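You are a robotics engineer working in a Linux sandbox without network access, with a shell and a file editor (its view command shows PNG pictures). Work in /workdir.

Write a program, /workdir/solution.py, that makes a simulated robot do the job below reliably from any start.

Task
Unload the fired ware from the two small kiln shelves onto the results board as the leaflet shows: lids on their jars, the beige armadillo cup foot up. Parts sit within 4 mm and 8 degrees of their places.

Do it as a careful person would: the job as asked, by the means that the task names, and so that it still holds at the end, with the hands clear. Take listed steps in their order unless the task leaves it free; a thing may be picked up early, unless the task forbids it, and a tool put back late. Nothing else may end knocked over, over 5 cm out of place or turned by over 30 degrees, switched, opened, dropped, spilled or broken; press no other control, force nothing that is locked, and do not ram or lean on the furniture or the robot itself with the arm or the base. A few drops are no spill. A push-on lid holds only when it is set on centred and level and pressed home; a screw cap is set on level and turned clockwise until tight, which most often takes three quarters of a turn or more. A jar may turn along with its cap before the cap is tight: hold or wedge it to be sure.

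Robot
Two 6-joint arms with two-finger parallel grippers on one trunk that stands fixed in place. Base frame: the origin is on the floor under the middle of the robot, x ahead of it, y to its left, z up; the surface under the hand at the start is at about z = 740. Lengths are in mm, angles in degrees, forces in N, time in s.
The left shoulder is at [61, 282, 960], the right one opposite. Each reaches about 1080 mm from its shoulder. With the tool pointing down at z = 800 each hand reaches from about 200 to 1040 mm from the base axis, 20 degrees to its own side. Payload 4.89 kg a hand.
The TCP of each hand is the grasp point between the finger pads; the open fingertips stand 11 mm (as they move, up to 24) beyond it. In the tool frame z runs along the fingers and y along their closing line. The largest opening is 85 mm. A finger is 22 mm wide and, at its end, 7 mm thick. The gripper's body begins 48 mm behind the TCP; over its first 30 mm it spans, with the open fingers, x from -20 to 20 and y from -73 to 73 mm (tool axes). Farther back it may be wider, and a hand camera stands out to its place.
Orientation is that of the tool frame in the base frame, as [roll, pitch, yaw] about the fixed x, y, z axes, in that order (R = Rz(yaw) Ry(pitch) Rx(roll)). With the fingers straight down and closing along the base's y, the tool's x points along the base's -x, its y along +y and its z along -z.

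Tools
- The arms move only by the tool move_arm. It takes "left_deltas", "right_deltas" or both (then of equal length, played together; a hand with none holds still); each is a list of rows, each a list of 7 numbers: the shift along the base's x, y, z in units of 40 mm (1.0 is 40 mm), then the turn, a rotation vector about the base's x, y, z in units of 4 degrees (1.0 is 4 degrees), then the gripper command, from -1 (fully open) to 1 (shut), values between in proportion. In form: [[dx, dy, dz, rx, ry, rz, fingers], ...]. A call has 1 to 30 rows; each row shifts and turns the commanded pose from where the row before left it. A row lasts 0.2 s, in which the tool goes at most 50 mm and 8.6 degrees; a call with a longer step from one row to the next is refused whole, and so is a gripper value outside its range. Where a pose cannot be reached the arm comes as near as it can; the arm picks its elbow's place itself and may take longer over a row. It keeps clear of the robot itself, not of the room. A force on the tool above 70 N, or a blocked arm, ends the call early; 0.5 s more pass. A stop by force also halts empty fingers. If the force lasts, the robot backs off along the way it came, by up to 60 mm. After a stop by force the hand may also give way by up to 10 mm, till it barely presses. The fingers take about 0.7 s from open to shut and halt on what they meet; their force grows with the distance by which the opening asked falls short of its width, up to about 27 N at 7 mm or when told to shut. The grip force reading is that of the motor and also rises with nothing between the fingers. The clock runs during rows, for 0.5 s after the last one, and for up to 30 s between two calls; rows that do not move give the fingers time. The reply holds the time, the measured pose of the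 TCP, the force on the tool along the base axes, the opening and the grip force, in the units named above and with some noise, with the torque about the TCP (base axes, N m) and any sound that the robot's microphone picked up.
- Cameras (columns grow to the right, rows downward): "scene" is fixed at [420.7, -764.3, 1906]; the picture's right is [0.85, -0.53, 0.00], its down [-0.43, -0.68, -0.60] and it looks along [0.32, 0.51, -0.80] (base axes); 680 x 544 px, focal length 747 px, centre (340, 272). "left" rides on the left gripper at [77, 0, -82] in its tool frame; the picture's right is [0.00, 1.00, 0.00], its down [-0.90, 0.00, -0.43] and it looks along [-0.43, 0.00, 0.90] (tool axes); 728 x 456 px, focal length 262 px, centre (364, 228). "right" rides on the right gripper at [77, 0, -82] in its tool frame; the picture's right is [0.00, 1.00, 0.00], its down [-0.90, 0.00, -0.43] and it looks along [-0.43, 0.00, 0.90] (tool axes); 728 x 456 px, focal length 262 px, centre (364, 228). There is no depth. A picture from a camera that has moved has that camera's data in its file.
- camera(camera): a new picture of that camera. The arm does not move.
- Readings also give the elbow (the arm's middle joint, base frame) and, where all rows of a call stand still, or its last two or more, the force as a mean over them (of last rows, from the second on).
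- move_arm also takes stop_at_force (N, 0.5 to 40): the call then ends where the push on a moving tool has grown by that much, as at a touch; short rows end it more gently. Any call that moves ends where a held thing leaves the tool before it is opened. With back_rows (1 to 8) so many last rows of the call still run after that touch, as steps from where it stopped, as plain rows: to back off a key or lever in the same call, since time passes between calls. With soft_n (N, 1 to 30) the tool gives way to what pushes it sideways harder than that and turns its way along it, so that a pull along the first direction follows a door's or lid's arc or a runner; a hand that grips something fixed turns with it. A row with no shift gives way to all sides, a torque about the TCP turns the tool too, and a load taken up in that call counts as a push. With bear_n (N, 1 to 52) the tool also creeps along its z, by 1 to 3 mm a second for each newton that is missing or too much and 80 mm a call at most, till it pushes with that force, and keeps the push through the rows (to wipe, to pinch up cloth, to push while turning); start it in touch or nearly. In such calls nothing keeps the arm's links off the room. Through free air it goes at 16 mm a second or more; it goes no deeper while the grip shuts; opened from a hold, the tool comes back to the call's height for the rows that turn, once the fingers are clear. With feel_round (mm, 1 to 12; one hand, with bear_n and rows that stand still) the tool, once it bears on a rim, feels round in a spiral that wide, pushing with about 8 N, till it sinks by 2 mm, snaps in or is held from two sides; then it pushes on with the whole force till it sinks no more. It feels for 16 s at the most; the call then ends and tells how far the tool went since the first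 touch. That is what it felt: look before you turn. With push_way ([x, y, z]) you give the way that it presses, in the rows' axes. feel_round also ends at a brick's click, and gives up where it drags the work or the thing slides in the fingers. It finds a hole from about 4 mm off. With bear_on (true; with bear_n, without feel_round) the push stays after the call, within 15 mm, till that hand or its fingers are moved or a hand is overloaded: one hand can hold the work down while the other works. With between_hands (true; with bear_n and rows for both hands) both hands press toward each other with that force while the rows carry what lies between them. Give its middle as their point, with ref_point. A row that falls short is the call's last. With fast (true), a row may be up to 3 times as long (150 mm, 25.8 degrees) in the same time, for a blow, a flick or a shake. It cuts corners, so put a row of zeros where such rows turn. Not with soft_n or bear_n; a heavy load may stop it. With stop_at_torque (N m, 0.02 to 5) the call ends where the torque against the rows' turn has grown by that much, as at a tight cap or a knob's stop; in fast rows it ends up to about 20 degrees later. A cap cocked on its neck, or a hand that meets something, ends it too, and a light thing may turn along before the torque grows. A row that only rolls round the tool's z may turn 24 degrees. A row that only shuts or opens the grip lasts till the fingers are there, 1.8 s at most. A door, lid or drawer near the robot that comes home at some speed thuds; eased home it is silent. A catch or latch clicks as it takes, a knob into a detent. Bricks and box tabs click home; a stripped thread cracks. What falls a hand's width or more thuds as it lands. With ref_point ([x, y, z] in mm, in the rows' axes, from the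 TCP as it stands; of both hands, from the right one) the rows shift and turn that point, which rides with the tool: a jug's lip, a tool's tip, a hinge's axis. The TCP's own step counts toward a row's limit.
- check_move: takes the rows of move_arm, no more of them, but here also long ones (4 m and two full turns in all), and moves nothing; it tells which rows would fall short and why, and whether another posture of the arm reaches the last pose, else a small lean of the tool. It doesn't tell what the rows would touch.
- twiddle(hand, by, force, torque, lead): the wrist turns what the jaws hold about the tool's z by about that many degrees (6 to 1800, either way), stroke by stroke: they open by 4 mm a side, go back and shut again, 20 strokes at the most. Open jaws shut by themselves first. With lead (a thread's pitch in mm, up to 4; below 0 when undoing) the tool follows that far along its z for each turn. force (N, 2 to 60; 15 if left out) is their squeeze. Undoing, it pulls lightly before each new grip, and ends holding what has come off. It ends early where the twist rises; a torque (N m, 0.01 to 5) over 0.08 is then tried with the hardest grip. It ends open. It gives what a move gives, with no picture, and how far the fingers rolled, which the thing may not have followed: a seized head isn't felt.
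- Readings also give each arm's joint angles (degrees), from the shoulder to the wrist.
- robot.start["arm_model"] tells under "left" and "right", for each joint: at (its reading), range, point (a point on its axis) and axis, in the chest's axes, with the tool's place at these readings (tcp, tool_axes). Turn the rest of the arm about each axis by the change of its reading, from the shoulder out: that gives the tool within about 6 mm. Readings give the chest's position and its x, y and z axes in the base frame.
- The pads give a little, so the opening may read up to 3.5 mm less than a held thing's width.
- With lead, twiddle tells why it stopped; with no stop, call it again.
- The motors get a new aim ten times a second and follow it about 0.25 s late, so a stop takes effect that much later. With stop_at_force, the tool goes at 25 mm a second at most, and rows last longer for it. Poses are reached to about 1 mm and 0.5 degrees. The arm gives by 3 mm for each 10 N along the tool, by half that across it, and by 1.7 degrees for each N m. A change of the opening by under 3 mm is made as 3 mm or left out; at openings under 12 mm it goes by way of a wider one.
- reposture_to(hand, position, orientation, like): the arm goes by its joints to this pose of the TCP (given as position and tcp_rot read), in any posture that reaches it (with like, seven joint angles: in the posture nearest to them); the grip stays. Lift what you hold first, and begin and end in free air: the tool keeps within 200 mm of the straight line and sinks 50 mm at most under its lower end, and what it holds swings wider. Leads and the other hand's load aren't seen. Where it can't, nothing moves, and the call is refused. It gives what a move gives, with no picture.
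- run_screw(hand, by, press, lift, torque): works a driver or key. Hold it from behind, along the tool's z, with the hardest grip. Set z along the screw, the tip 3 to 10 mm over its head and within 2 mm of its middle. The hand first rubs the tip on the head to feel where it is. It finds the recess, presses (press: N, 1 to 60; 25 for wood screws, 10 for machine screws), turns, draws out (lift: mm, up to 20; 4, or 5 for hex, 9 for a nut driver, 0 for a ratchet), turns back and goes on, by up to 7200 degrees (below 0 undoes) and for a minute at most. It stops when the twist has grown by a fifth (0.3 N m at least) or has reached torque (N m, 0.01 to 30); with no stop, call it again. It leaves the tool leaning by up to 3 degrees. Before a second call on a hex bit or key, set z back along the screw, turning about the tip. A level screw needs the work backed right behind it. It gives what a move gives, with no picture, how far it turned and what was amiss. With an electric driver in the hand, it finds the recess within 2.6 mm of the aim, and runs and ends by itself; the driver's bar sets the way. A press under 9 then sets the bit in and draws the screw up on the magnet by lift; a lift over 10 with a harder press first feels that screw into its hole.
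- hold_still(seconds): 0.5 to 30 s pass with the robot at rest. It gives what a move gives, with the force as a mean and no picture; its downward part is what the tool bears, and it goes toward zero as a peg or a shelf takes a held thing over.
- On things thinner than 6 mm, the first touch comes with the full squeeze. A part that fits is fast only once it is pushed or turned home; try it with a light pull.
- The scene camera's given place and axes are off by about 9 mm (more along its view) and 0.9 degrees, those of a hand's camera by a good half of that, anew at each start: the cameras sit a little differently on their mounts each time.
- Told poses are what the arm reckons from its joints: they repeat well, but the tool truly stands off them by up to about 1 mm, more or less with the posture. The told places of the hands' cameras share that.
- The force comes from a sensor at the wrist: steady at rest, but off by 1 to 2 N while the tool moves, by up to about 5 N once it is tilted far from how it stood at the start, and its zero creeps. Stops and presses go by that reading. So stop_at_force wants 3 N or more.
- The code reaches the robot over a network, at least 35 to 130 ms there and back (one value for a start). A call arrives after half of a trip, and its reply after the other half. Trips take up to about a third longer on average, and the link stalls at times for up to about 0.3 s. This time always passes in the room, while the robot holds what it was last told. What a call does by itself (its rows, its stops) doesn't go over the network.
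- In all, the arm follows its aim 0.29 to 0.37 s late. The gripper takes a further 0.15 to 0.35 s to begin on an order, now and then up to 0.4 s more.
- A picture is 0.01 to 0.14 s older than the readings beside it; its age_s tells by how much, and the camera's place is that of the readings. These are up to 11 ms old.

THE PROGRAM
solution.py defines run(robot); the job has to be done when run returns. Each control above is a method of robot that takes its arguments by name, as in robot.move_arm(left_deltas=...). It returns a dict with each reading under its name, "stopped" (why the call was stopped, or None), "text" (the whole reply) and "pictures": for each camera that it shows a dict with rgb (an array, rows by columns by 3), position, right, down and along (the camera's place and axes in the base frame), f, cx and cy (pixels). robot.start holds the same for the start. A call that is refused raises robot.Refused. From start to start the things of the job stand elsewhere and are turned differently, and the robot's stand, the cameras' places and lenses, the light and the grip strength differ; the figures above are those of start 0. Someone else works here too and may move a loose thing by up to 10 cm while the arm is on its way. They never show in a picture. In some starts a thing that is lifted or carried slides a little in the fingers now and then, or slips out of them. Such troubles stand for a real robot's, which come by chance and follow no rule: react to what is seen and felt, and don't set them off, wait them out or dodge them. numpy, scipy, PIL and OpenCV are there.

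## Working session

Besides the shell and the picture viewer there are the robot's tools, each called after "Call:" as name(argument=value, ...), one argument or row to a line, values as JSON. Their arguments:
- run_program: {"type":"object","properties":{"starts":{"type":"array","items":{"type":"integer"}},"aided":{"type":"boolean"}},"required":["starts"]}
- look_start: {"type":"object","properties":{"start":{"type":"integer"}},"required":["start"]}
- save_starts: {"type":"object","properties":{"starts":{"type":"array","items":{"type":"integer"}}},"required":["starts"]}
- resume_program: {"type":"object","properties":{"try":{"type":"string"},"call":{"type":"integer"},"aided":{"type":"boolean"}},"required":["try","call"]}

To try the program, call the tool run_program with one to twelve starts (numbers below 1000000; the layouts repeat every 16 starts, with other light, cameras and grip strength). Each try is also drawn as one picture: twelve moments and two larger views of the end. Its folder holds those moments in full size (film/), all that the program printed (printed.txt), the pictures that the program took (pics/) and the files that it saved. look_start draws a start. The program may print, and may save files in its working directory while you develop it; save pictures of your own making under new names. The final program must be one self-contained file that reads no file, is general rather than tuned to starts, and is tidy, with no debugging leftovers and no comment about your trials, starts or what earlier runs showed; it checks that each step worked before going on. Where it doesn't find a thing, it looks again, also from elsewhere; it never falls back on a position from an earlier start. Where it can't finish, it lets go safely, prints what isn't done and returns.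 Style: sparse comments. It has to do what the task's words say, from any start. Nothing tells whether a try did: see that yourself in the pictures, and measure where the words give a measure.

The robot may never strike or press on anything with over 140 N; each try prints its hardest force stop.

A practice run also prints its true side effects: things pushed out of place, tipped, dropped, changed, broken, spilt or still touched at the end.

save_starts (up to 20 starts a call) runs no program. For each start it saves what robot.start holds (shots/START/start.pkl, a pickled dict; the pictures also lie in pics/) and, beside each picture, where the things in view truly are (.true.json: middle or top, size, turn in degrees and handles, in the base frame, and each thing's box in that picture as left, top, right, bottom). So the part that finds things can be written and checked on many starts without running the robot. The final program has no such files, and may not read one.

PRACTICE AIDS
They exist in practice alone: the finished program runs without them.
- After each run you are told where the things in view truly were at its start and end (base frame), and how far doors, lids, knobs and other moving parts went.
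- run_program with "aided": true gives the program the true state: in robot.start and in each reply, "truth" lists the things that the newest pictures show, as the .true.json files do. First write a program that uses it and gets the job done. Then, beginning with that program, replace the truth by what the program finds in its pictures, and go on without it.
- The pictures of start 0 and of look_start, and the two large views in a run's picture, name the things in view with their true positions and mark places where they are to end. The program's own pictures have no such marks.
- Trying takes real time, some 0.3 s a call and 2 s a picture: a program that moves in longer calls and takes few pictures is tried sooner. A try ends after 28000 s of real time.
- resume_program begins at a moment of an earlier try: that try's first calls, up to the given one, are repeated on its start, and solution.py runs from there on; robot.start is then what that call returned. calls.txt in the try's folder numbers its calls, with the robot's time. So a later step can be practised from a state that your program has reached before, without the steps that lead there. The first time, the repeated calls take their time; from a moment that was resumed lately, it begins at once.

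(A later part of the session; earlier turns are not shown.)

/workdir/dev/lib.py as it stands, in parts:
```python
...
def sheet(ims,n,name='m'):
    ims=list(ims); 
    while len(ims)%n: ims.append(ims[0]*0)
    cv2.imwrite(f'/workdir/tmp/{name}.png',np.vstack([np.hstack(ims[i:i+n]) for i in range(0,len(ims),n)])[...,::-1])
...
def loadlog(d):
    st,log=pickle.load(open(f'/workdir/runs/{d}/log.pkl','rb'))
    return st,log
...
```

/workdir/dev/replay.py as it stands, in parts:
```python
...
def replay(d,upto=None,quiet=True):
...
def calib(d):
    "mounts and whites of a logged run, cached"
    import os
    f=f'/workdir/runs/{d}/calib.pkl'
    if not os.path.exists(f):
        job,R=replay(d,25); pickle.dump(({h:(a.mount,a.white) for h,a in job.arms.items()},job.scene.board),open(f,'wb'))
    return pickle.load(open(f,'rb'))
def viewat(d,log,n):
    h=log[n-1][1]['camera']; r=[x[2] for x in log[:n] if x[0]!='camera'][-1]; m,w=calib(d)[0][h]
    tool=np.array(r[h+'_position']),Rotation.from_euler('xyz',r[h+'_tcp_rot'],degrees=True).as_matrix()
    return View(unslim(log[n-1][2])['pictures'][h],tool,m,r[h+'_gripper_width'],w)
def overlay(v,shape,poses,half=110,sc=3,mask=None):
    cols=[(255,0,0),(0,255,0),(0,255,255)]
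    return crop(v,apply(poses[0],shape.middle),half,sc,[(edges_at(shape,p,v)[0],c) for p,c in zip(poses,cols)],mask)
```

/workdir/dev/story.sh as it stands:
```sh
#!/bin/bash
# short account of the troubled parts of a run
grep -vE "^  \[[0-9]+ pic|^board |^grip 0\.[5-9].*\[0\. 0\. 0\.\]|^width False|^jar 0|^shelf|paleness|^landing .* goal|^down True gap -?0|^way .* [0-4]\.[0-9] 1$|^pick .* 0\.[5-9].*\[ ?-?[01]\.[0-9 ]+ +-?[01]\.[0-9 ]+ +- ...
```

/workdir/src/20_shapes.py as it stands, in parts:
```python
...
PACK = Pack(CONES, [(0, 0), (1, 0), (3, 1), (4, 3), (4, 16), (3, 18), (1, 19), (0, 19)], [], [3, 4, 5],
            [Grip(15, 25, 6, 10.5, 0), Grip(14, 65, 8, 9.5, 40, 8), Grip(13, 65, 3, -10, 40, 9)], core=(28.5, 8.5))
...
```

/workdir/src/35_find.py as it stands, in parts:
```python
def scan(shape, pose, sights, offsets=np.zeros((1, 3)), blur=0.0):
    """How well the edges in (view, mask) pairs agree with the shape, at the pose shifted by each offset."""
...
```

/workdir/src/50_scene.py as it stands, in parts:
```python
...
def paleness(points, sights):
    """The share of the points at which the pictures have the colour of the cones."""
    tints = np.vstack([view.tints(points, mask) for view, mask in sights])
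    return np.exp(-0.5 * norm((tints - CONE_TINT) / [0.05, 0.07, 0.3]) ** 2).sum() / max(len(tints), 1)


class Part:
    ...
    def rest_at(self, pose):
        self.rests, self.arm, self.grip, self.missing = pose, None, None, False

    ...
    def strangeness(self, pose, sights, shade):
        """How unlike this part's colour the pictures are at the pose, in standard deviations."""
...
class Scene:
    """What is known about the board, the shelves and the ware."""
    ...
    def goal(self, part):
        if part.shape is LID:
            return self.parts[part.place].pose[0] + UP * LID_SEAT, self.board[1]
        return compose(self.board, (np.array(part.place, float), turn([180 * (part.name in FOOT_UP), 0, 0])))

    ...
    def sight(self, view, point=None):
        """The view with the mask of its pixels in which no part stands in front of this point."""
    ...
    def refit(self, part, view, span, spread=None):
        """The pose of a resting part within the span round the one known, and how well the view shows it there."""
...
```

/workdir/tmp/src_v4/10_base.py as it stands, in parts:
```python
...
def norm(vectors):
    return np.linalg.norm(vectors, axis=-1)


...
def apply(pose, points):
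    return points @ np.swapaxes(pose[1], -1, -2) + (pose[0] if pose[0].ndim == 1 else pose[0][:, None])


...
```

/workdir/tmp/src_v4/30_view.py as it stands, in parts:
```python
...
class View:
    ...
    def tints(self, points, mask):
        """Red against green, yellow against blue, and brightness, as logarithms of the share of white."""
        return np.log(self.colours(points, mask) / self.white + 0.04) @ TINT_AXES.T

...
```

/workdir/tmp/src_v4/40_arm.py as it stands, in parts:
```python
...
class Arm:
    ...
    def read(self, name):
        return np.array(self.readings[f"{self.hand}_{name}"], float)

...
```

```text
start 5: the program ran to its end; ended at 1008 s after 426 calls; force stops 0; side effects: none; picture: runs/017_start5/film.png
truly, at the start (base frame, mm): results board middle [851.0, -104.0, 763.0], turned -91.0 degrees; armadillo cup middle [744.0, -388.0, 787.0], turned -103.0 degrees; armadillo cup middle [814.0, 329.0, 787.0], turned -74.0 degrees; armadillo cup middle [765.0, 179.0, 787.0], turned -74.0 degrees; armadillo cup middle [832.0, -408.0, 787.0], turned -103.0 degrees; spice jar middle [947.0, 233.0, 792.0], turned -74.0 degrees; spice jar lid middle [804.0, -534.0, 781.0], turned 167.0 degrees; spice jar middle [930.0, -429.0, 792.0], turned -103.0 degrees; spice jar lid middle [856.0, 206.0, 781.0], turned -164.0 degrees; spice jar middle [901.0, -556.0, 792.0], turned -103.0 degrees; spice jar lid middle [728.0, 303.0, 781.0], turned -164.0 degrees; posy vase middle [910.0, 357.0, 806.0], turned -74.0 degrees; posy vase middle [867.0, -482.0, 806.0], turned -103.0 degrees; draw ring middle [716.0, -515.0, 772.0], turned -103.0 degrees; draw ring middle [789.0, 254.0, 772.0], turned -74.0 degrees; draw ring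 middle [774.0, -461.0, 772.0], turned -103.0 degrees
truly, at the end (base frame, mm): results board middle [851.0, -104.0, 763.0], turned -91.0 degrees; armadillo cup middle [846.0, 16.0, 776.0], turned 64.0 degrees; armadillo cup middle [845.0, -63.0, 776.0], turned -77.0 degrees; armadillo cup middle [844.0, -144.0, 776.0], turned -119.0 degrees; armadillo cup middle [843.0, -224.0, 776.0], turned 100.0 degrees; spice jar middle [923.0, -24.0, 781.0], turned -106.0 degrees; spice jar lid middle [923.0, -24.0, 817.0], turned -146.0 degrees; spice jar middle [923.0, -105.0, 781.0], turned 29.0 degrees; spice jar lid middle [923.0, -105.0, 817.0], turned 161.0 degrees; spice jar middle [921.0, -185.0, 781.0], turned -101.0 degrees; spice jar lid middle [921.0, -184.0, 817.0], turned 148.0 degrees; posy vase middle [925.0, 55.0, 795.0], turned -107.0 degrees; posy vase middle [922.0, -265.0, 795.0], turned -85.0 degrees; draw ring middle [774.0, 62.0, 769.0], turned -79.0 degrees; draw ring middle [774.0, 4.0, 769.0], turned -59.0 degrees; draw ring middle [773.0, -54.0, 769.0], turned -92.0 degrees
DROPPED black lid [860. 121. 888.]
black lid: it has slipped
DROPPED beige cup [ 818. -307.  938.]
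beige cup: it has slipped
DROPPED orange ring [ 774. -444.  871.]
orange ring: it has slipped
DROPPED cone pack [ 764. -243.  875.]
cone pack: it has slipped
All the ware is in its place.
calls 426 real 1522

start 6: the program ran to its end; ended at 2513 s after 719 calls; force stops 0; side effects: none; picture: runs/017_start6/film.png
truly, at the start (base frame, mm): results board middle [840.0, 73.0, 763.0], turned -90.0 degrees; armadillo cup middle [713.0, -250.0, 787.0], turned -87.0 degrees; armadillo cup middle [824.0, 497.0, 787.0], turned -84.0 degrees; armadillo cup middle [748.0, 358.0, 787.0], turned -84.0 degrees; armadillo cup middle [802.0, -245.0, 787.0], turned -87.0 degrees; spice jar middle [937.0, 378.0, 792.0], turned -84.0 degrees; spice jar lid middle [809.0, -375.0, 781.0], turned -177.0 degrees; spice jar middle [902.0, -240.0, 792.0], turned -87.0 degrees; spice jar lid middle [843.0, 368.0, 781.0], turned -174.0 degrees; spice jar middle [909.0, -370.0, 792.0], turned -87.0 degrees; spice jar lid middle [735.0, 488.0, 781.0], turned -174.0 degrees; posy vase middle [924.0, 507.0, 806.0], turned -84.0 degrees; posy vase middle [856.0, -308.0, 806.0], turned -87.0 degrees; draw ring middle [719.0, -380.0, 772.0], turned -87.0 degrees; draw ring middle [786.0, 427.0, 772.0], turned -84.0 degrees; draw ring middle [761.0, -313.0, 772.0], turned -87.0 degrees
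truly, at the end (base frame, mm): results board middle [840.0, 73.0, 763.0], turned -90.0 degrees; armadillo cup middle [835.0, 192.0, 776.0], turned -63.0 degrees; armadillo cup middle [835.0, 113.0, 776.0], turned -105.0 degrees; armadillo cup middle [835.0, 34.0, 776.0], turned -10.0 degrees; armadillo cup middle [835.0, -46.0, 776.0], turned 1.0 degrees; spice jar middle [913.0, 153.0, 781.0], turned -101.0 degrees; spice jar lid middle [913.0, 154.0, 817.0], turned -171.0 degrees; spice jar middle [912.0, 73.0, 781.0], turned 20.0 degrees; spice jar lid middle [913.0, 73.0, 817.0], turned 153.0 degrees; spice jar middle [914.0, -5.0, 781.0], turned -3.0 degrees; spice jar lid middle [914.0, -5.0, 817.0], turned 139.0 degrees; posy vase middle [914.0, 233.0, 795.0], turned -105.0 degrees; posy vase middle [914.0, -87.0, 795.0], turned 3.0 degrees; draw ring middle [762.0, 238.0, 769.0], turned -25.0 degrees; draw ring middle [762.0, 180.0, 769.0], turned -81.0 degrees; draw ring middle [762.0, 122.0, 769.0], turned -90.0 degrees
DROPPED teal vase [ 877. -230.  919.]
teal vase: it has slipped
DROPPED red cup [769. 277. 899.]
red cup: it has slipped
DROPPED cream ring [743. -19. 872.]
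cream ring: it has slipped
DROPPED cone pack [ 731. -135.  875.]
cone pack: it has slipped
Traceback (most recent call last):
  File "solution.py", line 1769, in run
    _run(Rec())
    ~~~~^^^^^^^
  File "solution.py", line 1694, in run
    step()
    ~~~~^^
  File "solution.py", line 1674, in do
    self.work()
    ~~~~~~~~~^^
  File "solution.py", line 1630, in work
    self.advance(part)
    ~~~~~~~~~~~~^^^^^^
  File "solution.py", line 1595, in advance
    self.search(other)
    ~~~~~~~~~~~^^^^^^^
  File "solution.py", line 1314, in search
    self.comb(part, place, tried)
    ~~~~~~~~~^^^^^^^^^^^^^^^^^^^^
  File "solution.py", line 1291, in comb
    views, spots = self.look_round(arm, place), place + spots[norm(spots) < 170]
                   ~~~~~~~~~~~~~~~^^^^^^^^^^^^
  File "solution.py", line 1254, in look_round
    views = [self.view_from(arm, viewpoint(point + UP * 20, attitude(heading * arm.side, lean), 310))
             ~~~~~~~~~~~~~~^^^^^^^^^^^^^^^^^^^^^^^^^^^^^^^^^^^^^^^^^^^^^^^^^^^^^^^^^^^^^^^^^^^^^^^^^^
  File "solution.py", line 1204, in view_from
    self.travel(arm, next((pose for pose in turns if abs(posture(arm.hand, pose)[1]) < 166
    ~~~~~~~~~~~^^^^^^^^^^^^^^^^^^^^^^^^^^^^^^^^^^^^^^^^^^^^^^^^^^^^^^^^^^^^^^^^^^^^^^^^^^^
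  File "solution.py", line 1195, in travel
    arm.go(*[shifted(pose, UP * max(0, height - pose[0][2])) for pose in (arm.aim, end)], end,
    ~~~~~~^^^^^^^^^^^^^^^^^^^^^^^^^^^^^^^^^^^^^^^^^^^^^^^^^^^^^^^^^^^^^^^^^^^^^^^^^^^^^^^^^^^^
  File "solution.py", line 721, in go
    stopped = self.play(self.rows_through(poses, step))
  File "solution.py", line 1726, in _drop_play
    return _play(self, rows, **options)
  File "solution.py", line 693, in play
    self.readings.update(self.robot.move_arm(**{self.hand + "_deltas": deltas}, **options))
                         ~~~~~~~~~~~~~~~~~~~^^^^^^^^^^^^^^^^^^^^^^^^^^^^^^^^^^^^^^^^^^^^^^
  File "solution.py", line 1753, in call
    raise RuntimeError('dev cap')
RuntimeError: dev cap
calls 719 real 4021

start 10: the program ran to its end; ended at 2637 s after 898 calls; force stops 0; side effects: none; picture: runs/017_start10/film.png
truly, at the start (base frame, mm): results board middle [833.0, -77.0, 763.0], turned -94.0 degrees; armadillo cup middle [711.0, -390.0, 787.0], turned -85.0 degrees; armadillo cup middle [859.0, 348.0, 787.0], turned -82.0 degrees; armadillo cup middle [788.0, 207.0, 787.0], turned -82.0 degrees; armadillo cup middle [801.0, -382.0, 787.0], turned -85.0 degrees; spice jar middle [976.0, 233.0, 792.0], turned -82.0 degrees; spice jar lid middle [812.0, -512.0, 781.0], turned -175.0 degrees; spice jar middle [900.0, -374.0, 792.0], turned -85.0 degrees; spice jar lid middle [882.0, 220.0, 781.0], turned -172.0 degrees; spice jar middle [911.0, -503.0, 792.0], turned -85.0 degrees; spice jar lid middle [770.0, 336.0, 781.0], turned -172.0 degrees; posy vase middle [958.0, 362.0, 806.0], turned -82.0 degrees; posy vase middle [856.0, -443.0, 806.0], turned -85.0 degrees; draw ring middle [722.0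, -520.0, 772.0], turned -85.0 degrees; draw ring middle [824.0, 277.0, 772.0], turned -82.0 degrees; draw ring middle [761.0, -451.0, 772.0], turned -85.0 degrees
truly, at the end (base frame, mm): results board middle [833.0, -77.0, 763.0], turned -94.0 degrees; armadillo cup middle [835.0, 43.0, 776.0], turned 67.0 degrees; armadillo cup middle [830.0, -37.0, 776.0], turned -89.0 degrees; armadillo cup middle [824.0, -116.0, 776.0], turned -134.0 degrees; armadillo cup middle [755.0, -298.0, 765.0], turned -81.0 degrees; spice jar middle [911.0, -2.0, 781.0], turned -103.0 degrees; spice jar lid middle [912.0, -2.0, 817.0], turned -127.0 degrees; spice jar middle [904.0, -81.0, 781.0], turned 41.0 degrees; spice jar lid middle [905.0, -81.0, 817.0], turned 148.0 degrees; spice jar middle [899.0, -161.0, 781.0], turned -59.0 degrees; spice jar lid middle [900.0, -162.0, 817.0], turned -179.0 degrees; posy vase middle [1314.0, 361.0, 762.0], turned -127.0 degrees; posy vase middle [895.0, -242.0, 795.0], turned -78.0 degrees; draw ring middle [766.0, 93.0, 769.0], turned -68.0 degrees; draw ring middle [762.0, 35.0, 769.0], turned -68.0 degrees; draw ring middle [758.0, -23.0, 769.0], turned -81.0 degrees
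DROPPED black lid [856. -66. 887.]
black lid: it has slipped
DROPPED white vase [958. 362. 918.]
white vase: it has slipped
DROPPED beige cup [ 794. -308.  938.]
beige cup: it has slipped
beige cup: there is no room to grasp it
DROPPED cone pack [ 748. -197.  876.]
cone pack: it has slipped
beige cup: there is no room to grasp it
beige cup: there is no room to grasp it
Not done: white vase, beige cup
calls 898 real 3746

start 14: the program ran to its end; ended at 972 s after 417 calls; force stops 0; side effects: none; picture: runs/017_start14/film.png
truly, at the start (base frame, mm): results board middle [796.0, 2.0, 763.0], turned -91.0 degrees; armadillo cup middle [808.0, -346.0, 787.0], turned -71.0 degrees; armadillo cup middle [814.0, 399.0, 787.0], turned -88.0 degrees; armadillo cup middle [728.0, 266.0, 787.0], turned -88.0 degrees; armadillo cup middle [893.0, -318.0, 787.0], turned -71.0 degrees; spice jar middle [918.0, 273.0, 792.0], turned -88.0 degrees; spice jar lid middle [935.0, -441.0, 781.0], turned -161.0 degrees; spice jar middle [988.0, -286.0, 792.0], turned -71.0 degrees; spice jar lid middle [823.0, 270.0, 781.0], turned -178.0 degrees; spice jar middle [1030.0, -409.0, 792.0], turned -71.0 degrees; spice jar lid middle [724.0, 396.0, 781.0], turned -178.0 degrees; posy vase middle [914.0, 403.0, 806.0], turned -88.0 degrees; posy vase middle [962.0, -363.0, 806.0], turned -71.0 degrees; draw ring middle [850.0, -470.0, 772.0], turned -71.0 degrees; draw ring middle [771.0, 333.0, 772.0], turned -88.0 degrees; draw ring middle [872.0, -394.0, 772.0], turned -71.0 degrees
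truly, at the end (base frame, mm): results board middle [796.0, 2.0, 763.0], turned -91.0 degrees; armadillo cup middle [792.0, 123.0, 776.0], turned 77.0 degrees; armadillo cup middle [790.0, 41.0, 776.0], turned -95.0 degrees; armadillo cup middle [789.0, -38.0, 776.0], turned -86.0 degrees; armadillo cup middle [788.0, -117.0, 776.0], turned 127.0 degrees; spice jar middle [869.0, 81.0, 781.0], turned -102.0 degrees; spice jar lid middle [869.0, 81.0, 817.0], turned -89.0 degrees; spice jar middle [867.0, 3.0, 781.0], turned 58.0 degrees; spice jar lid middle [867.0, 3.0, 817.0], turned 157.0 degrees; spice jar middle [866.0, -78.0, 781.0], turned -103.0 degrees; spice jar lid middle [866.0, -77.0, 817.0], turned 133.0 degrees; posy vase middle [872.0, 161.0, 795.0], turned -107.0 degrees; posy vase middle [866.0, -158.0, 795.0], turned 72.0 degrees; draw ring middle [722.0, 169.0, 769.0], turned -21.0 degrees; draw ring middle [719.0, 111.0, 769.0], turned -80.0 degrees; draw ring middle [719.0, 53.0, 769.0], turned -67.0 degrees
DROPPED blue lid [824.  64. 893.]
blue lid: it has slipped
DROPPED teal vase [ 866. -159.  919.]
teal vase: it has slipped
DROPPED rust cup [790.  42. 900.]
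rust cup: it has slipped
DROPPED cone pack [ 760. -341.  875.]
cone pack: it has slipped
All the ware is in its place.
calls 417 real 1478

start 7: the program ran to its end; ended at 946 s after 408 calls; force stops 0; side effects: none; picture: runs/017_start7/film.png
truly, at the start (base frame, mm): results board middle [763.0, -23.0, 763.0], turned -93.0 degrees; armadillo cup middle [782.0, -362.0, 787.0], turned -90.0 degrees; armadillo cup middle [867.0, 393.0, 787.0], turned -98.0 degrees; armadillo cup middle [759.0, 278.0, 787.0], turned -98.0 degrees; armadillo cup middle [872.0, -361.0, 787.0], turned -90.0 degrees; spice jar middle [947.0, 250.0, 792.0], turned -98.0 degrees; spice jar lid middle [872.0, -491.0, 781.0], turned -180.0 degrees; spice jar middle [972.0, -361.0, 792.0], turned -90.0 degrees; spice jar lid middle [853.0, 264.0, 781.0], turned 172.0 degrees; spice jar middle [972.0, -491.0, 792.0], turned -90.0 degrees; spice jar lid middle [778.0, 406.0, 781.0], turned 172.0 degrees; posy vase middle [966.0, 379.0, 806.0], turned -98.0 degrees; posy vase middle [922.0, -426.0, 806.0], turned -90.0 degrees; draw ring middle [782.0, -492.0, 772.0], turned -90.0 degrees; draw ring middle [813.0, 335.0, 772.0], turned -98.0 degrees; draw ring middle [827.0, -427.0, 772.0], turned -90.0 degrees
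truly, at the end (base frame, mm): results board middle [763.0, -23.0, 763.0], turned -93.0 degrees; armadillo cup middle [764.0, 96.0, 776.0], turned -51.0 degrees; armadillo cup middle [759.0, 17.0, 776.0], turned -28.0 degrees; armadillo cup middle [755.0, -63.0, 776.0], turned -99.0 degrees; armadillo cup middle [752.0, -142.0, 776.0], turned 151.0 degrees; spice jar middle [1091.0, 158.0, 766.0], turned -18.0 degrees; spice jar lid middle [872.0, -491.0, 781.0], turned -180.0 degrees; spice jar middle [836.0, -27.0, 781.0], turned -147.0 degrees; spice jar lid middle [836.0, -26.0, 817.0], turned 162.0 degrees; spice jar middle [831.0, -106.0, 781.0], turned -118.0 degrees; spice jar lid middle [831.0, -107.0, 817.0], turned 121.0 degrees; posy vase middle [1002.0, 54.0, 762.0], turned 0.0 degrees; posy vase middle [828.0, -188.0, 795.0], turned -72.0 degrees; draw ring middle [695.0, 145.0, 769.0], turned -75.0 degrees; draw ring middle [692.0, 87.0, 769.0], turned -96.0 degrees; draw ring middle [687.0, 29.0, 769.0], turned -92.0 degrees
DROPPED blue jar [847.  67. 906.]
blue jar: it has slipped
blue jar: there is no room to grasp it
DROPPED black lid [813.  76. 888.]
black lid: it has slipped
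DROPPED white vase [842. 132. 919.]
white vase: it has slipped
white vase: there is no room to grasp it
  [209 ['stopped in row 4 (right hand): the held thing left the tool; the commanded pose is now the measured one']]
green cup: it has slipped
DROPPED cone pack [ 729. -427.  875.]
cone pack: it has slipped
blue jar: there is no room to grasp it
white vase: there is no room to grasp it
blue jar: there is no room to grasp it
white vase: there is no room to grasp it
Not done: blue jar, blue lid, white vase, cone pack
calls 408 real 1396

start 8: the program ran to its end; ended at 1113 s after 490 calls; force stops 0; side effects: none; picture: runs/017_start8/film.png
truly, at the start (base frame, mm): results board middle [854.0, 41.0, 763.0], turned -85.0 degrees; armadillo cup middle [792.0, -250.0, 787.0], turned -102.0 degrees; armadillo cup middle [836.0, 476.0, 787.0], turned -113.0 degrees; armadillo cup middle [703.0, 391.0, 787.0], turned -113.0 degrees; armadillo cup middle [880.0, -268.0, 787.0], turned -102.0 degrees; spice jar middle [878.0, 318.0, 792.0], turned -113.0 degrees; spice jar lid middle [854.0, -395.0, 781.0], turned 168.0 degrees; spice jar middle [978.0, -288.0, 792.0], turned -102.0 degrees; spice jar lid middle [791.0, 354.0, 781.0], turned 157.0 degrees; spice jar middle [952.0, -416.0, 792.0], turned -102.0 degrees; spice jar lid middle [753.0, 511.0, 781.0], turned 157.0 degrees; posy vase middle [928.0, 438.0, 806.0], turned -113.0 degrees; posy vase middle [916.0, -342.0, 806.0], turned -102.0 degrees; draw ring middle [766.0, -377.0, 772.0], turned -102.0 degrees; draw ring middle [769.0, 433.0, 772.0], turned -113.0 degrees; draw ring middle [823.0, -322.0, 772.0], turned -102.0 degrees
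truly, at the end (base frame, mm): results board middle [854.0, 41.0, 763.0], turned -85.0 degrees; armadillo cup middle [838.0, 160.0, 776.0], turned 101.0 degrees; armadillo cup middle [846.0, 80.0, 776.0], turned -122.0 degrees; armadillo cup middle [851.0, 1.0, 776.0], turned -117.0 degrees; armadillo cup middle [858.0, -80.0, 776.0], turned -105.0 degrees; spice jar middle [919.0, 126.0, 781.0], turned 21.0 degrees; spice jar lid middle [919.0, 127.0, 817.0], turned 101.0 degrees; spice jar middle [926.0, 48.0, 781.0], turned 24.0 degrees; spice jar lid middle [927.0, 48.0, 817.0], turned 129.0 degrees; spice jar middle [932.0, -34.0, 781.0], turned -10.0 degrees; spice jar lid middle [933.0, -33.0, 817.0], turned -110.0 degrees; posy vase middle [914.0, 207.0, 795.0], turned -124.0 degrees; posy vase middle [865.0, -186.0, 761.0], turned 109.0 degrees; draw ring middle [763.0, 199.0, 769.0], turned -61.0 degrees; draw ring middle [769.0, 142.0, 769.0], turned -105.0 degrees; draw ring middle [772.0, 83.0, 769.0], turned -100.0 degrees
DROPPED blue jar [878. 317. 906.]
blue jar: it has slipped
blue jar: it does not go home
DROPPED amber lid [882. -38. 888.]
amber lid: it has slipped
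DROPPED teal vase [ 930. -196.  919.]
teal vase: it has slipped
teal vase: there is no room to grasp it
beige cup: it has moved
DROPPED cone pack [ 727. -303.  875.]
cone pack: it has slipped
teal vase: there is no room to grasp it
teal vase: there is no room to grasp it
Not done: teal vase
calls 490 real 1690

start 12: the program ran to its end; ended at 1059 s after 455 calls; force stops 0; side effects: none; picture: runs/017_start12/film.png
truly, at the start (base frame, mm): results board middle [859.0, -85.0, 763.0], turned -85.0 degrees; armadillo cup middle [782.0, -427.0, 787.0], turned -78.0 degrees; armadillo cup middle [831.0, 333.0, 787.0], turned -101.0 degrees; armadillo cup middle [717.0, 224.0, 787.0], turned -101.0 degrees; armadillo cup middle [870.0, -409.0, 787.0], turned -78.0 degrees; spice jar middle [903.0, 186.0, 792.0], turned -101.0 degrees; spice jar lid middle [897.0, -536.0, 781.0], turned -168.0 degrees; spice jar middle [968.0, -388.0, 792.0], turned -78.0 degrees; spice jar lid middle [810.0, 205.0, 781.0], turned 169.0 degrees; spice jar middle [995.0, -516.0, 792.0], turned -78.0 degrees; spice jar lid middle [743.0, 351.0, 781.0], turned 169.0 degrees; posy vase middle [929.0, 314.0, 806.0], turned -101.0 degrees; posy vase middle [933.0, -462.0, 806.0], turned -78.0 degrees; draw ring middle [809.0, -554.0, 772.0], turned -78.0 degrees; draw ring middle [774.0, 279.0, 772.0], turned -101.0 degrees; draw ring middle [840.0, -481.0, 772.0], turned -78.0 degrees
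truly, at the end (base frame, mm): results board middle [859.0, -85.0, 763.0], turned -85.0 degrees; armadillo cup middle [844.0, 34.0, 776.0], turned 73.0 degrees; armadillo cup middle [850.0, -45.0, 776.0], turned -103.0 degrees; armadillo cup middle [857.0, -125.0, 776.0], turned -136.0 degrees; armadillo cup middle [863.0, -205.0, 776.0], turned 126.0 degrees; spice jar middle [924.0, 0.0, 781.0], turned -121.0 degrees; spice jar lid middle [923.0, 1.0, 817.0], turned -86.0 degrees; spice jar middle [931.0, -79.0, 781.0], turned 27.0 degrees; spice jar lid middle [932.0, -78.0, 817.0], turned 131.0 degrees; spice jar middle [938.0, -159.0, 781.0], turned -76.0 degrees; spice jar lid middle [939.0, -159.0, 817.0], turned 171.0 degrees; posy vase middle [918.0, 80.0, 795.0], turned -134.0 degrees; posy vase middle [945.0, -239.0, 795.0], turned -64.0 degrees; draw ring middle [768.0, 73.0, 769.0], turned -50.0 degrees; draw ring middle [774.0, 16.0, 769.0], turned -82.0 degrees; draw ring middle [778.0, -42.0, 769.0], turned -65.0 degrees
DROPPED blue lid [ 878. -120.  893.]
blue lid: it has slipped
DROPPED black lid [824. 154. 888.]
black lid: it has slipped
DROPPED white vase [928. 313. 919.]
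white vase: it has slipped
DROPPED cone pack [ 784. -263.  875.]
cone pack: it has slipped
All the ware is in its place.
calls 455 real 1639

start 13: the program ran to its end; ended at 2680 s after 854 calls; force stops 0; side effects: res vase0 broken; picture: runs/017_start13/film.png
truly, at the start (base frame, mm): results board middle [811.0, -12.0, 763.0], turned -100.0 degrees; armadillo cup middle [815.0, -315.0, 787.0], turned -96.0 degrees; armadillo cup middle [821.0, 438.0, 787.0], turned -85.0 degrees; armadillo cup middle [743.0, 301.0, 787.0], turned -85.0 degrees; armadillo cup middle [905.0, -325.0, 787.0], turned -96.0 degrees; spice jar middle [932.0, 318.0, 792.0], turned -85.0 degrees; spice jar lid middle [891.0, -454.0, 781.0], turned 174.0 degrees; spice jar middle [1004.0, -336.0, 792.0], turned -96.0 degrees; spice jar lid middle [837.0, 309.0, 781.0], turned -175.0 degrees; spice jar middle [990.0, -465.0, 792.0], turned -96.0 degrees; spice jar lid middle [731.0, 430.0, 781.0], turned -175.0 degrees; posy vase middle [920.0, 447.0, 806.0], turned -85.0 degrees; posy vase middle [947.0, -395.0, 806.0], turned -96.0 degrees; draw ring middle [801.0, -445.0, 772.0], turned -96.0 degrees; draw ring middle [782.0, 370.0, 772.0], turned -85.0 degrees; draw ring middle [853.0, -385.0, 772.0], turned -96.0 degrees
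truly, at the end (base frame, mm): results board middle [811.0, -12.0, 763.0], turned -100.0 degrees; armadillo cup middle [827.0, 107.0, 776.0], turned 82.0 degrees; armadillo cup middle [811.0, 30.0, 776.0], turned -108.0 degrees; armadillo cup middle [797.0, -50.0, 776.0], turned -95.0 degrees; armadillo cup middle [782.0, -129.0, 776.0], turned 146.0 degrees; spice jar middle [897.0, 55.0, 781.0], turned -120.0 degrees; spice jar lid middle [897.0, 54.0, 817.0], turned -146.0 degrees; spice jar middle [881.0, -24.0, 781.0], turned -43.0 degrees; spice jar lid middle [882.0, -24.0, 817.0], turned 147.0 degrees; spice jar middle [867.0, -104.0, 781.0], turned -128.0 degrees; spice jar lid middle [867.0, -104.0, 817.0], turned 135.0 degrees; posy vase middle [853.0, -182.0, 795.0], turned -7.0 degrees; draw ring middle [765.0, 165.0, 769.0], turned -21.0 degrees; draw ring middle [753.0, 108.0, 769.0], turned -92.0 degrees; draw ring middle [742.0, 50.0, 769.0], turned -103.0 degrees; draw ring middle [731.0, -7.0, 769.0], turned -20.0 degrees
 5 (right hand): the held thing left the tool; the commanded pose is now the measured one']]
cream ring: it has slipped
Traceback (most recent call last):
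  File "solution.py", line 1769, in run
    _run(Rec())
    ~~~~^^^^^^^
  File "solution.py", line 1694, in run
    step()
    ~~~~^^
  File "solution.py", line 1674, in do
    self.work()
    ~~~~~~~~~^^
  File "solution.py", line 1630, in work
    self.advance(part)
    ~~~~~~~~~~~~^^^^^^
  File "solution.py", line 1595, in advance
    self.search(other)
    ~~~~~~~~~~~^^^^^^^
  File "solution.py", line 1314, in search
    self.comb(part, place, tried)
    ~~~~~~~~~^^^^^^^^^^^^^^^^^^^^
  File "solution.py", line 1291, in comb
    views, spots = self.look_round(arm, place), place + spots[norm(spots) < 170]
                   ~~~~~~~~~~~~~~~^^^^^^^^^^^^
  File "solution.py", line 1254, in look_round
    views = [self.view_from(arm, viewpoint(point + UP * 20, attitude(heading * arm.side, lean), 310))
             ~~~~~~~~~~~~~~^^^^^^^^^^^^^^^^^^^^^^^^^^^^^^^^^^^^^^^^^^^^^^^^^^^^^^^^^^^^^^^^^^^^^^^^^^
  File "solution.py", line 1204, in view_from
    self.travel(arm, next((pose for pose in turns if abs(posture(arm.hand, pose)[1]) < 166
    ~~~~~~~~~~~^^^^^^^^^^^^^^^^^^^^^^^^^^^^^^^^^^^^^^^^^^^^^^^^^^^^^^^^^^^^^^^^^^^^^^^^^^^
  File "solution.py", line 1186, in travel
    self.park(self.arms[OTHER[arm.hand]])
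    ~~~~~~~~~^^^^^^^^^^^^^^^^^^^^^^^^^^^^
  File "solution.py", line 1174, in park
    self.travel(arm, arm.rest)
    ~~~~~~~~~~~^^^^^^^^^^^^^^^
  File "solution.py", line 1195, in travel
    arm.go(*[shifted(pose, UP * max(0, height - pose[0][2])) for pose in (arm.aim, end)], end,
    ~~~~~~^^^^^^^^^^^^^^^^^^^^^^^^^^^^^^^^^^^^^^^^^^^^^^^^^^^^^^^^^^^^^^^^^^^^^^^^^^^^^^^^^^^^
  File "solution.py", line 721, in go
    stopped = self.play(self.rows_through(poses, step))
  File "solution.py", line 1726, in _drop_play
    return _play(self, rows, **options)
  File "solution.py", line 693, in play
    self.readings.update(self.robot.move_arm(**{self.hand + "_deltas": deltas}, **options))
                         ~~~~~~~~~~~~~~~~~~~^^^^^^^^^^^^^^^^^^^^^^^^^^^^^^^^^^^^^^^^^^^^^^
  File "solution.py", line 1753, in call
    raise RuntimeError('dev cap')
RuntimeError: dev cap
calls 854 real 4029

start 9: the program ran to its end; ended at 1054 s after 451 calls; force stops 0; side effects: none; picture: runs/017_start9/film.png
truly, at the start (base frame, mm): results board middle [854.0, 50.0, 763.0], turned -89.0 degrees; armadillo cup middle [743.0, -288.0, 787.0], turned -74.0 degrees; armadillo cup middle [827.0, 456.0, 787.0], turned -98.0 degrees; armadillo cup middle [719.0, 341.0, 787.0], turned -98.0 degrees; armadillo cup middle [830.0, -263.0, 787.0], turned -74.0 degrees; spice jar middle [907.0, 313.0, 792.0], turned -98.0 degrees; spice jar lid middle [866.0, -388.0, 781.0], turned -164.0 degrees; spice jar middle [926.0, -235.0, 792.0], turned -74.0 degrees; spice jar lid middle [813.0, 327.0, 781.0], turned 172.0 degrees; spice jar middle [962.0, -360.0, 792.0], turned -74.0 degrees; spice jar lid middle [738.0, 470.0, 781.0], turned 172.0 degrees; posy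 vase middle [926.0, 442.0, 806.0], turned -98.0 degrees; posy vase middle [896.0, -311.0, 806.0], turned -74.0 degrees; draw ring middle [780.0, -413.0, 772.0], turned -74.0 degrees; draw ring middle [773.0, 399.0, 772.0], turned -98.0 degrees; draw ring middle [805.0, -338.0, 772.0], turned -74.0 degrees
truly, at the end (base frame, mm): results board middle [854.0, 50.0, 763.0], turned -89.0 degrees; armadillo cup middle [847.0, 171.0, 776.0], turned 92.0 degrees; armadillo cup middle [848.0, 90.0, 776.0], turned 119.0 degrees; armadillo cup middle [849.0, 9.0, 776.0], turned -103.0 degrees; armadillo cup middle [851.0, -70.0, 776.0], turned -7.0 degrees; spice jar middle [926.0, 131.0, 781.0], turned -121.0 degrees; spice jar lid middle [926.0, 132.0, 817.0], turned 164.0 degrees; spice jar middle [925.0, 52.0, 781.0], turned 20.0 degrees; spice jar lid middle [926.0, 52.0, 817.0], turned 140.0 degrees; spice jar middle [927.0, -29.0, 781.0], turned 8.0 degrees; spice jar lid middle [927.0, -29.0, 817.0], turned 121.0 degrees; posy vase middle [925.0, 212.0, 795.0], turned 93.0 degrees; posy vase middle [831.0, -195.0, 762.0], turned 112.0 degrees; draw ring middle [775.0, 215.0, 769.0], turned -26.0 degrees; draw ring middle [775.0, 156.0, 769.0], turned -94.0 degrees; draw ring middle [776.0, 99.0, 769.0], turned -78.0 degrees
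DROPPED white vase [925. 211. 918.]
white vase: it has slipped
DROPPED teal vase [ 929. -109.  918.]
teal vase: it has slipped
teal vase: there is no room to grasp it
DROPPED rust cup [827. 439. 900.]
rust cup: it has slipped
DROPPED cone pack [777. -75. 875.]
cone pack: it has slipped
teal vase: there is no room to grasp it
teal vase: there is no room to grasp it
Not done: teal vase
calls 451 real 1636
```

```bash
cd /workdir; for s in 2 3 6 7; do echo "=========== $s"; dev/story.sh 017_start$s | sed -n '/DROPPED cone/,$p' | grep -v "^=====" | head -16; done;  echo ======= 2 jar; dev/story.sh 017_start2 | sed -n '/DROPPED black jar/,$p' | grep -v "^=====" | head -14
```

```text
=========== 2
DROPPED cone pack [ 723.9 -244.2  874.9]
TROUBLE it has slipped
after slip 0.0 [ 723.9 -241.   901.4]
SEARCH cone pack [ 723.9 -244.1  865.1]
   hunt cone pack 0.83 [ 717.4 -296.   774.5] [-0. -0.  1.]
grip 0.69 [-1.   0.   2.9] [-0.1 -0.9 -0. ]
down True gap 1.1 [-1.1 -0.5  0. ] 26.0
weak cone pack 0.34 shown 0.97
weak cone pack 0.28 shown 1.00
seating teal vase gain 0.11 tilt 0.6 [1.2 0.2 1.3]
SEARCH black jar [943.8 -63.8 891. ]
weak cone pack 0.22 shown 0.90
leads [('0.39', [1008.0, -62.0, 763.0]), ('0.38', [1007.0, -61.0, 764.0]), ('0.24', [1079.0, -76.0, 783.0]), ('0.23', [974.0,
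inspect [1007.7  -61.5  763.4]
   hunt black jar 0.41 [1010.   -61.5  766.8] [ 1.  -0.   0.1]
leads [('0.34', [1009.0, -63.0, 764.0]), ('0.34', [1012.0, -63.0, 765.0]), ('0.32', [1009.0, -63.0, 765.0]), ('0.24', [1013.0
=========== 3
DROPPED cone pack [ 682.4 -141.8  874.5]
TROUBLE it has slipped
after slip 0.0 [ 682.5 -140.4  902.1]
SEARCH cone pack [ 682.3 -141.6  865. ]
leads [('0.43', [686.0, -125.0, 762.0]), ('0.34', [686.0, -125.0, 762.0]), ('0.29', [685.0, -125.0, 762.0]), ('0.25', [686.0,
inspect [ 685.6 -125.   762. ]
leads [('0.50', [696.0, -228.0, 768.0]), ('0.30', [686.0, -125.0, 761.0]), ('0.20', [615.0, -353.0, 770.0]), ('0.18', [614.0,
inspect [ 695.8 -227.6  768. ]
   hunt cone pack 0.41 [ 696.2 -227.6  767.6] [ 0.9 -0.2 -0.4]
   hunt cone pack 0.41 [ 696.1 -227.7  767.8] [ 0.9 -0.2 -0.5]
leads [('0.28', [686.0, -123.0, 762.0]), ('0.24', [686.0, -123.0, 762.0]), ('0.23', [686.0, -123.0, 762.0]), ('0.18', [686.0,
leads [('0.40', [696.0, -227.0, 768.0]), ('0.19', [695.0, -226.0, 765.0]), ('0.16', [613.0, -359.0, 766.0]), ('0.12', [870.0,
leads [('0.11', [946.0, -298.0, 743.0]), ('0.10', [946.0, -298.0, 744.0]), ('0.10', [874.0, -93.0, 766.0]), ('0.08', [877.0, 
leads [('0.17', [909.0, 80.0, 763.0]), ('0.16', [1050.0, -20.0, 732.0]), ('0.10', [1051.0, -48.0, 731.0]), ('0.08', [1050.0, 
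leads [('0.23', [615.0, -368.0, 771.0]), ('0.23', [615.0, -369.0, 772.0]), ('0.21', [614.0, -368.0, 772.0]), ('0.17', [750.0,
leads [('0.14', [722.0, 167.0, 766.0]), ('0.09', [604.0, 354.0, 761.0]), ('0.08', [716.0, 139.0, 765.0]), ('0.08', [721.0, 16
=========== 6
DROPPED cone pack [ 730.8 -134.6  875.1]
TROUBLE it has slipped
after slip 0.0 [ 730.9 -132.8  902.6]
SEARCH cone pack [ 730.8 -134.7  865.8]
leads [('0.13', [763.0, -52.0, 760.0]), ('0.12', [763.0, -53.0, 760.0]), ('0.09', [723.0, -175.0, 742.0]), ('0.08', [762.0, -
leads [('0.17', [751.0, -172.0, 744.0]), ('0.04', [763.0, -53.0, 760.0]), ('0.03', [763.0, -52.0, 759.0]), ('0.01', [735.0, -
leads [('0.14', [870.0, -462.0, 740.0]), ('0.14', [868.0, -456.0, 743.0]), ('0.11', [870.0, -455.0, 743.0]), ('0.07', [865.0,
leads [('0.23', [1043.0, -179.0, 744.0]), ('0.21', [1044.0, -176.0, 742.0]), ('0.18', [1046.0, -195.0, 746.0]), ('0.17', [104
leads [('0.16', [740.0, 95.0, 763.0]), ('0.15', [763.0, -51.0, 759.0]), ('0.10', [762.0, -51.0, 760.0]), ('0.06', [739.0, 202
leads [('0.14', [624.0, -311.0, 770.0]), ('0.11', [751.0, -471.0, 737.0]), ('0.11', [750.0, -519.0, 742.0]), ('0.09', [751.0,
leads [('0.20', [933.0, 111.0, 783.0]), ('0.18', [1024.0, -3.0, 747.0]), ('0.17', [939.0, -56.0, 789.0]), ('0.15', [1026.0, -
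leads [('0.12', [1042.0, -263.0, 754.0]), ('-0.00', [901.0, -512.0, 741.0]), ('-0.10', [900.0, -455.0, 732.0]), ('-0.25', [95
leads [('0.16', [739.0, 241.0, 767.0]), ('0.15', [739.0, 241.0, 767.0]), ('0.11', [739.0, 208.0, 768.0]), ('0.11', [739.0, 20
leads [('0.14', [940.0, 179.0, 775.0]), ('0.10', [938.0, 188.0, 778.0]), ('0.07', [942.0, 211.0, 777.0]), ('0.06', [942.0, 20
leads [('0.29', [750.0, 571.0, 744.0]), ('0.23', [750.0, 570.0, 743.0]), ('0.22', [657.0, 387.0, 772.0]), ('0.13', [863.0, 59
inspect [750.2 570.5 743.9]
=========== 7
DROPPED cone pack [ 728.6 -427.2  875. ]
TROUBLE it has slipped
after slip 0.0 [ 728.7 -424.7  902.3]
SEARCH cone pack [ 728.6 -427.2  865.5]
   hunt cone pack 0.85 [ 728.5 -427.2  774.5] [-0. -0.  1.]
weak cone pack 0.32 shown 1.00
weak cone pack 0.28 shown 1.00
way blue jar None inf 12
TROUBLE there is no room to grasp it
way white vase None inf 12
TROUBLE there is no room to grasp it
weak cone pack 0.35 shown 1.00
weak cone pack 0.27 shown 1.00
way blue jar None inf 12
TROUBLE there is no room to grasp it
way white vase None inf 12
======= 2 jar
DROPPED black jar [929.4 -56.9 913.6]
TROUBLE it has slipped
after slip 0.0 [920.8 -55.  931.5]
SEARCH black jar [943.8 -63.8 891. ]
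leads [('0.41', [1008.0, -61.0, 764.0]), ('0.41', [1008.0, -61.0, 763.0]), ('0.38', [934.0, 120.0, 774.0]), ('0.34', [934.0, 
inspect [1007.5  -61.   764. ]
   hunt black jar 0.42 [1010.2  -61.7  766.7] [ 1. -0.  0.]
   hunt black jar 0.42 [1010.2  -61.6  766.7] [ 1.  -0.   0.1]
   hunt black jar 0.40 [1004.2  -60.8  765.8] [ 1.  -0.1  0.1]
inspect [934.5 119.8 774.4]
leads [('0.41', [1011.0, -63.0, 765.0]), ('0.37', [1009.0, -63.0, 765.0]), ('0.36', [1009.0, -63.0, 765.0]), ('0.24', [1014.0
leads [('0.32', [1009.0, -60.0, 763.0]), ('0.32', [1009.0, -60.0, 763.0]), ('0.30', [1010.0, -60.0, 763.0]), ('0.17', [968.0,
leads [('0.19', [709.0, 170.0, 757.0]), ('0.09', [759.0, 147.0, 797.0]), ('0.01', [708.0, 169.0, 754.0]), ('-0.02', [757.0, 1
leads [('0.24', [913.0, -436.0, 771.0]), ('0.19', [962.0, -372.0, 784.0]), ('0.15', [868.0, -376.0, 773.0]), ('0.10', [906.0,
```

```bash
cd /workdir && grep -h "cone pack" runs/017_start{4,5,7,8,9,10,12,14}/notes.txt | grep -E "^(weak|placed|pick|seating)" | cut -c1-90; echo; sed -n '/DROPPED cone/,$p' runs/017_start7/notes.txt | grep -v -E "^board" | cut -c1-110 | head -60
```

```text
weak cone pack 0.26 shown 0.68
pick cone pack 0.83 [ 744.8 -347.1  765. ] [-0.4  0.4  0. ]
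pick cone pack 0.67 [ 753.9 -153.2  762. ] [ 0.3 -0.3  0. ]
placed cone pack 0.74 [-0.  -0.7  1.3] tilt 2.9
weak cone pack 0.30 shown 1.00
seating cone pack gain 0.03 tilt 5.8 [ 0.4 -2.1 -0.7]
weak cone pack 0.34 shown 0.96
pick cone pack 0.82 [ 678.4 -440.1  765. ] [-0.1 -0.3  0. ]
pick cone pack 0.65 [ 749.6 -296.2  762. ] [-0.  -0.1  0. ]
placed cone pack 0.70 [ 0.6 -0.7  1.4] tilt 1.8
weak cone pack 0.31 shown 1.00
weak cone pack 0.37 shown 1.00
weak cone pack 0.40 shown 0.95
pick cone pack 0.85 [ 728.7 -427.   765. ] [-0.4  0.2  0. ]
pick cone pack 0.84 [ 728.7 -426.7  765. ] [0.2 0.5 0. ]
placed cone pack 0.74 [-1.5 -0.8  2.1] tilt 1.0
weak cone pack 0.32 shown 1.00
weak cone pack 0.28 shown 1.00
weak cone pack 0.35 shown 1.00
weak cone pack 0.27 shown 1.00
weak cone pack 0.33 shown 1.00
weak cone pack 0.19 shown 1.00
weak cone pack 0.34 shown 1.00
weak cone pack 0.23 shown 0.69
pick cone pack 0.84 [ 726.7 -302.6  765. ] [-0.4 -0.2  0. ]
pick cone pack 0.84 [ 727.4 -303.1  765. ] [-0.2 -0.5  0. ]
placed cone pack 0.78 [ 0.2 -0.7  1.4] tilt 2.8
weak cone pack 0.32 shown 1.00
weak cone pack 0.32 shown 1.00
weak cone pack 0.34 shown 1.00
weak cone pack 0.37 shown 1.00
weak cone pack 0.36 shown 1.00
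weak cone pack 0.33 shown 1.00
weak cone pack 0.24 shown 0.70
weak cone pack 0.22 shown 0.64
weak cone pack 0.38 shown 0.60
pick cone pack 0.85 [ 710.6 -365.2  765. ] [-0.2 -0.3  0. ]
seating cone pack gain 0.00 tilt 6.5 [-0.3 -1.  -0.1]
seating cone pack gain 0.00 tilt 5.8 [-0.5 -1.1  0.2]
seating cone pack gain 0.00 tilt 6.3 [-0.5 -0.9 -0.1]
pick cone pack 0.81 [ 663.9 -460.3  765. ] [ 0.8 -0.3  0. ]
pick cone pack 0.64 [ 747.8 -207.3  759.2] [ 0.9 -0.7  1.3]
placed cone pack 0.66 [ 0.3 -1.4  2.1] tilt 2.2
weak cone pack 0.31 shown 1.00
weak cone pack 0.32 shown 1.00
weak cone pack 0.30 shown 1.00
weak cone pack 0.30 shown 0.88
weak cone pack 0.28 shown 1.00
weak cone pack 0.36 shown 1.00
weak cone pack 0.30 shown 1.00
weak cone pack 0.33 shown 1.00
weak cone pack 0.35 shown 0.87
weak cone pack 0.23 shown 1.00
weak cone pack 0.28 shown 1.00
weak cone pack 0.32 shown 1.00
seating cone pack gain 0.04 tilt 5.4 [-0.4 -1.4 -1.6]
weak cone pack 0.28 shown 0.77
weak cone pack 0.21 shown 0.73
pick cone pack 0.84 [ 743.5 -501.5  765. ] [-0.1  0.1  0. ]
pick cone pack 0.72 [ 752.1 -342.9  740. ] [-0.9  0.2 -0. ]
placed cone pack 0.77 [ 0.3 -0.5  0.3] tilt 2.8
weak cone pack 0.37 shown 1.00
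weak cone pack 0.25 shown 1.00
weak cone pack 0.21 shown 0.68
weak cone pack 0.19 shown 0.70
pick cone pack 0.84 [ 778.6 -425.4  765. ] [ 0.1 -0.3  0. ]
pick cone pack 0.81 [ 773.4 -400.5  765. ] [-0.2 -0.   0. ]
placed cone pack 0.70 [ 0.4 -0.8  1.6] tilt 1.5
weak cone pack 0.35 shown 0.99
weak cone pack 0.30 shown 1.00

DROPPED cone pack [ 728.6 -427.2  875. ]
TROUBLE it has slipped
===== cone pack 804.0
after slip 0.0 [ 728.7 -424.7  902.3]
===== cone pack 807.1
SEARCH cone pack [ 728.6 -427.2  865.5]
  [359 pic right]
  [361 pic right]
  [363 pic right]
   hunt cone pack 0.85 [ 728.5 -427.2  774.5] [-0. -0.  1.]
way cone pack right 3.2 1
  [365 pic right]
pick cone pack 0.84 [ 728.7 -426.7  765. ] [0.2 0.5 0. ]
width False 25.8 [-0.2  0.1  1.2]
  [368 pic right]
landing cone pack goal 1.7
  [371 pic right]
grip 0.77 [0. 0. 0.] [0. 0. 0.]
  [373 pic right]
grip 0.78 [0. 0. 0.] [0. 0. 0.]
down True gap -0.2 [-0.5 -0.2  1.5] 25.8
  [377 pic right]
placed cone pack 0.74 [-1.5 -0.8  2.1] tilt 1.0
  [380 pic left]
weak cone pack 0.32 shown 1.00
  [382 pic left]
  [385 pic right]
weak cone pack 0.28 shown 1.00
  [387 pic right]
===== blue jar 869.5
way blue jar None inf 12
TROUBLE there is no room to grasp it
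===== blue lid 869.5
===== white vase 869.5
way white vase None inf 12
TROUBLE there is no room to grasp it
  [390 pic left]
weak cone pack 0.35 shown 1.00
  [392 pic left]
  [395 pic right]
weak cone pack 0.27 shown 1.00
  [397 pic right]
===== blue jar 905.2
way blue jar None inf 12
TROUBLE there is no room to grasp it
===== blue lid 905.2
===== white vase 905.2
way white vase None inf 12
TROUBLE there is no room to grasp it
  [400 pic left]
weak cone pack 0.33 shown 1.00
  [402 pic left]
  [405 pic right]
weak cone pack 0.19 shown 1.00
  [407 pic right]
```

```bash
cd /workdir && export OMP_NUM_THREADS=1 && cat > tmp/a.py <<'E'
exec(open('/workdir/dev/replay.py').read())
ims=[]
for d in ('017_start7','017_start5','017_start12','017_start14','017_start9'):
    st,log=loadlog(d); ns=[i+1 for i,x in enumerate(log) if x[0]=='camera'][-4:]
    sc=Scene(); sc.board=calib(d)[1]
    for p in sc.parts.values(): p.rest_at(sc.goal(p))
    p=sc.parts['cone pack']
    for n in ns:
        v=viewat(d,log,n); pose,score=sc.refit(p,v,4); S=[sc.sight(v,p.middle)]
        t=v.tints(apply(pose,PACK.spine),S[0][1])
        print(d,n,'dist %.0f'%norm(v.eye-p.middle),'%.2f scan %.2f strange %.1f pale %.2f'%(score,scan(PACK,pose,S)[0],p.strangeness(pose,S,.8),paleness(apply(pose,PACK.spine),S)),np.median(t,0) if len(t) else None,np.percentile(t[:,2],[20,80]) if len(t) else None)
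        ims.append(overlay(v,PACK,[pose],40,3.5))
sheet(ims,4)
E
python3 tmp/a.py
```

```text
017_start7 400 dist 368 0.33 scan 0.63 strange 2.1 pale 0.03 [ 0.14  0.38 -1.11] [-1.31 -0.73]
017_start7 402 dist 346 0.64 scan 0.69 strange 1.8 pale 0.50 [ 0.06  0.21 -0.37] [-0.51 -0.25]
017_start7 405 dist 304 0.19 scan 0.50 strange 1.9 pale 0.00 [ 0.17  0.45 -1.01] [-1.21 -0.85]
017_start7 407 dist 253 0.69 scan 0.75 strange 1.9 pale 0.54 [ 0.06  0.22 -0.32] [-0.46 -0.16]
017_start5 416 dist 359 0.31 scan 0.56 strange 1.7 pale 0.04 [ 0.11  0.33 -0.76] [-0.94 -0.54]
017_start5 418 dist 340 0.61 scan 0.64 strange 1.5 pale 0.47 [ 0.06  0.2  -0.48] [-0.62 -0.25]
017_start5 421 dist 297 0.36 scan 0.61 strange 1.4 pale 0.02 [ 0.13  0.41 -0.94] [-1.14 -0.88]
017_start5 424 dist 246 0.60 scan 0.63 strange 1.5 pale 0.54 [ 0.06  0.21 -0.12] [-0.31 -0.03]
017_start12 445 dist 374 0.37 scan 0.66 strange 1.6 pale 0.01 [ 0.12  0.34 -0.76] [-0.8  -0.71]
017_start12 447 dist 357 0.66 scan 0.69 strange 1.5 pale 0.59 [ 0.06  0.18 -0.04] [-0.21  0.1 ]
017_start12 450 dist 306 0.26 scan 0.56 strange 1.8 pale 0.00 [ 0.18  0.46 -0.96] [-1.11 -0.88]
017_start12 453 dist 261 0.57 scan 0.60 strange 1.5 pale 0.65 [ 0.06  0.19 -0.11] [-0.25 -0.02]
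017_start14 409 dist 372 0.34 scan 0.60 strange 1.9 pale 0.05 [ 0.13  0.35 -0.86] [-1.08 -0.65]
017_start14 411 dist 352 0.62 scan 0.68 strange 1.9 pale 0.48 [ 0.06  0.21 -0.42] [-0.63 -0.29]
017_start14 414 dist 297 0.30 scan 0.58 strange 1.6 pale 0.01 [ 0.15  0.42 -0.91] [-1.14 -0.73]
017_start14 416 dist 247 0.70 scan 0.74 strange 1.6 pale 0.64 [ 0.05  0.2  -0.2 ] [-0.29 -0.07]
017_start9 443 dist 368 0.26 scan 0.57 strange 2.0 pale 0.01 [ 0.14  0.35 -0.8 ] [-0.98 -0.7 ]
017_start9 445 dist 349 0.62 scan 0.65 strange 1.4 pale 0.61 [ 0.06  0.18 -0.21] [-0.37 -0.09]
017_start9 448 dist 298 0.32 scan 0.61 strange 1.6 pale 0.01 [ 0.15  0.43 -0.99] [-1.19 -0.86]
017_start9 450 dist 250 0.62 scan 0.66 strange 1.7 pale 0.76 [ 0.06  0.18 -0.21] [-0.33 -0.1 ]
```

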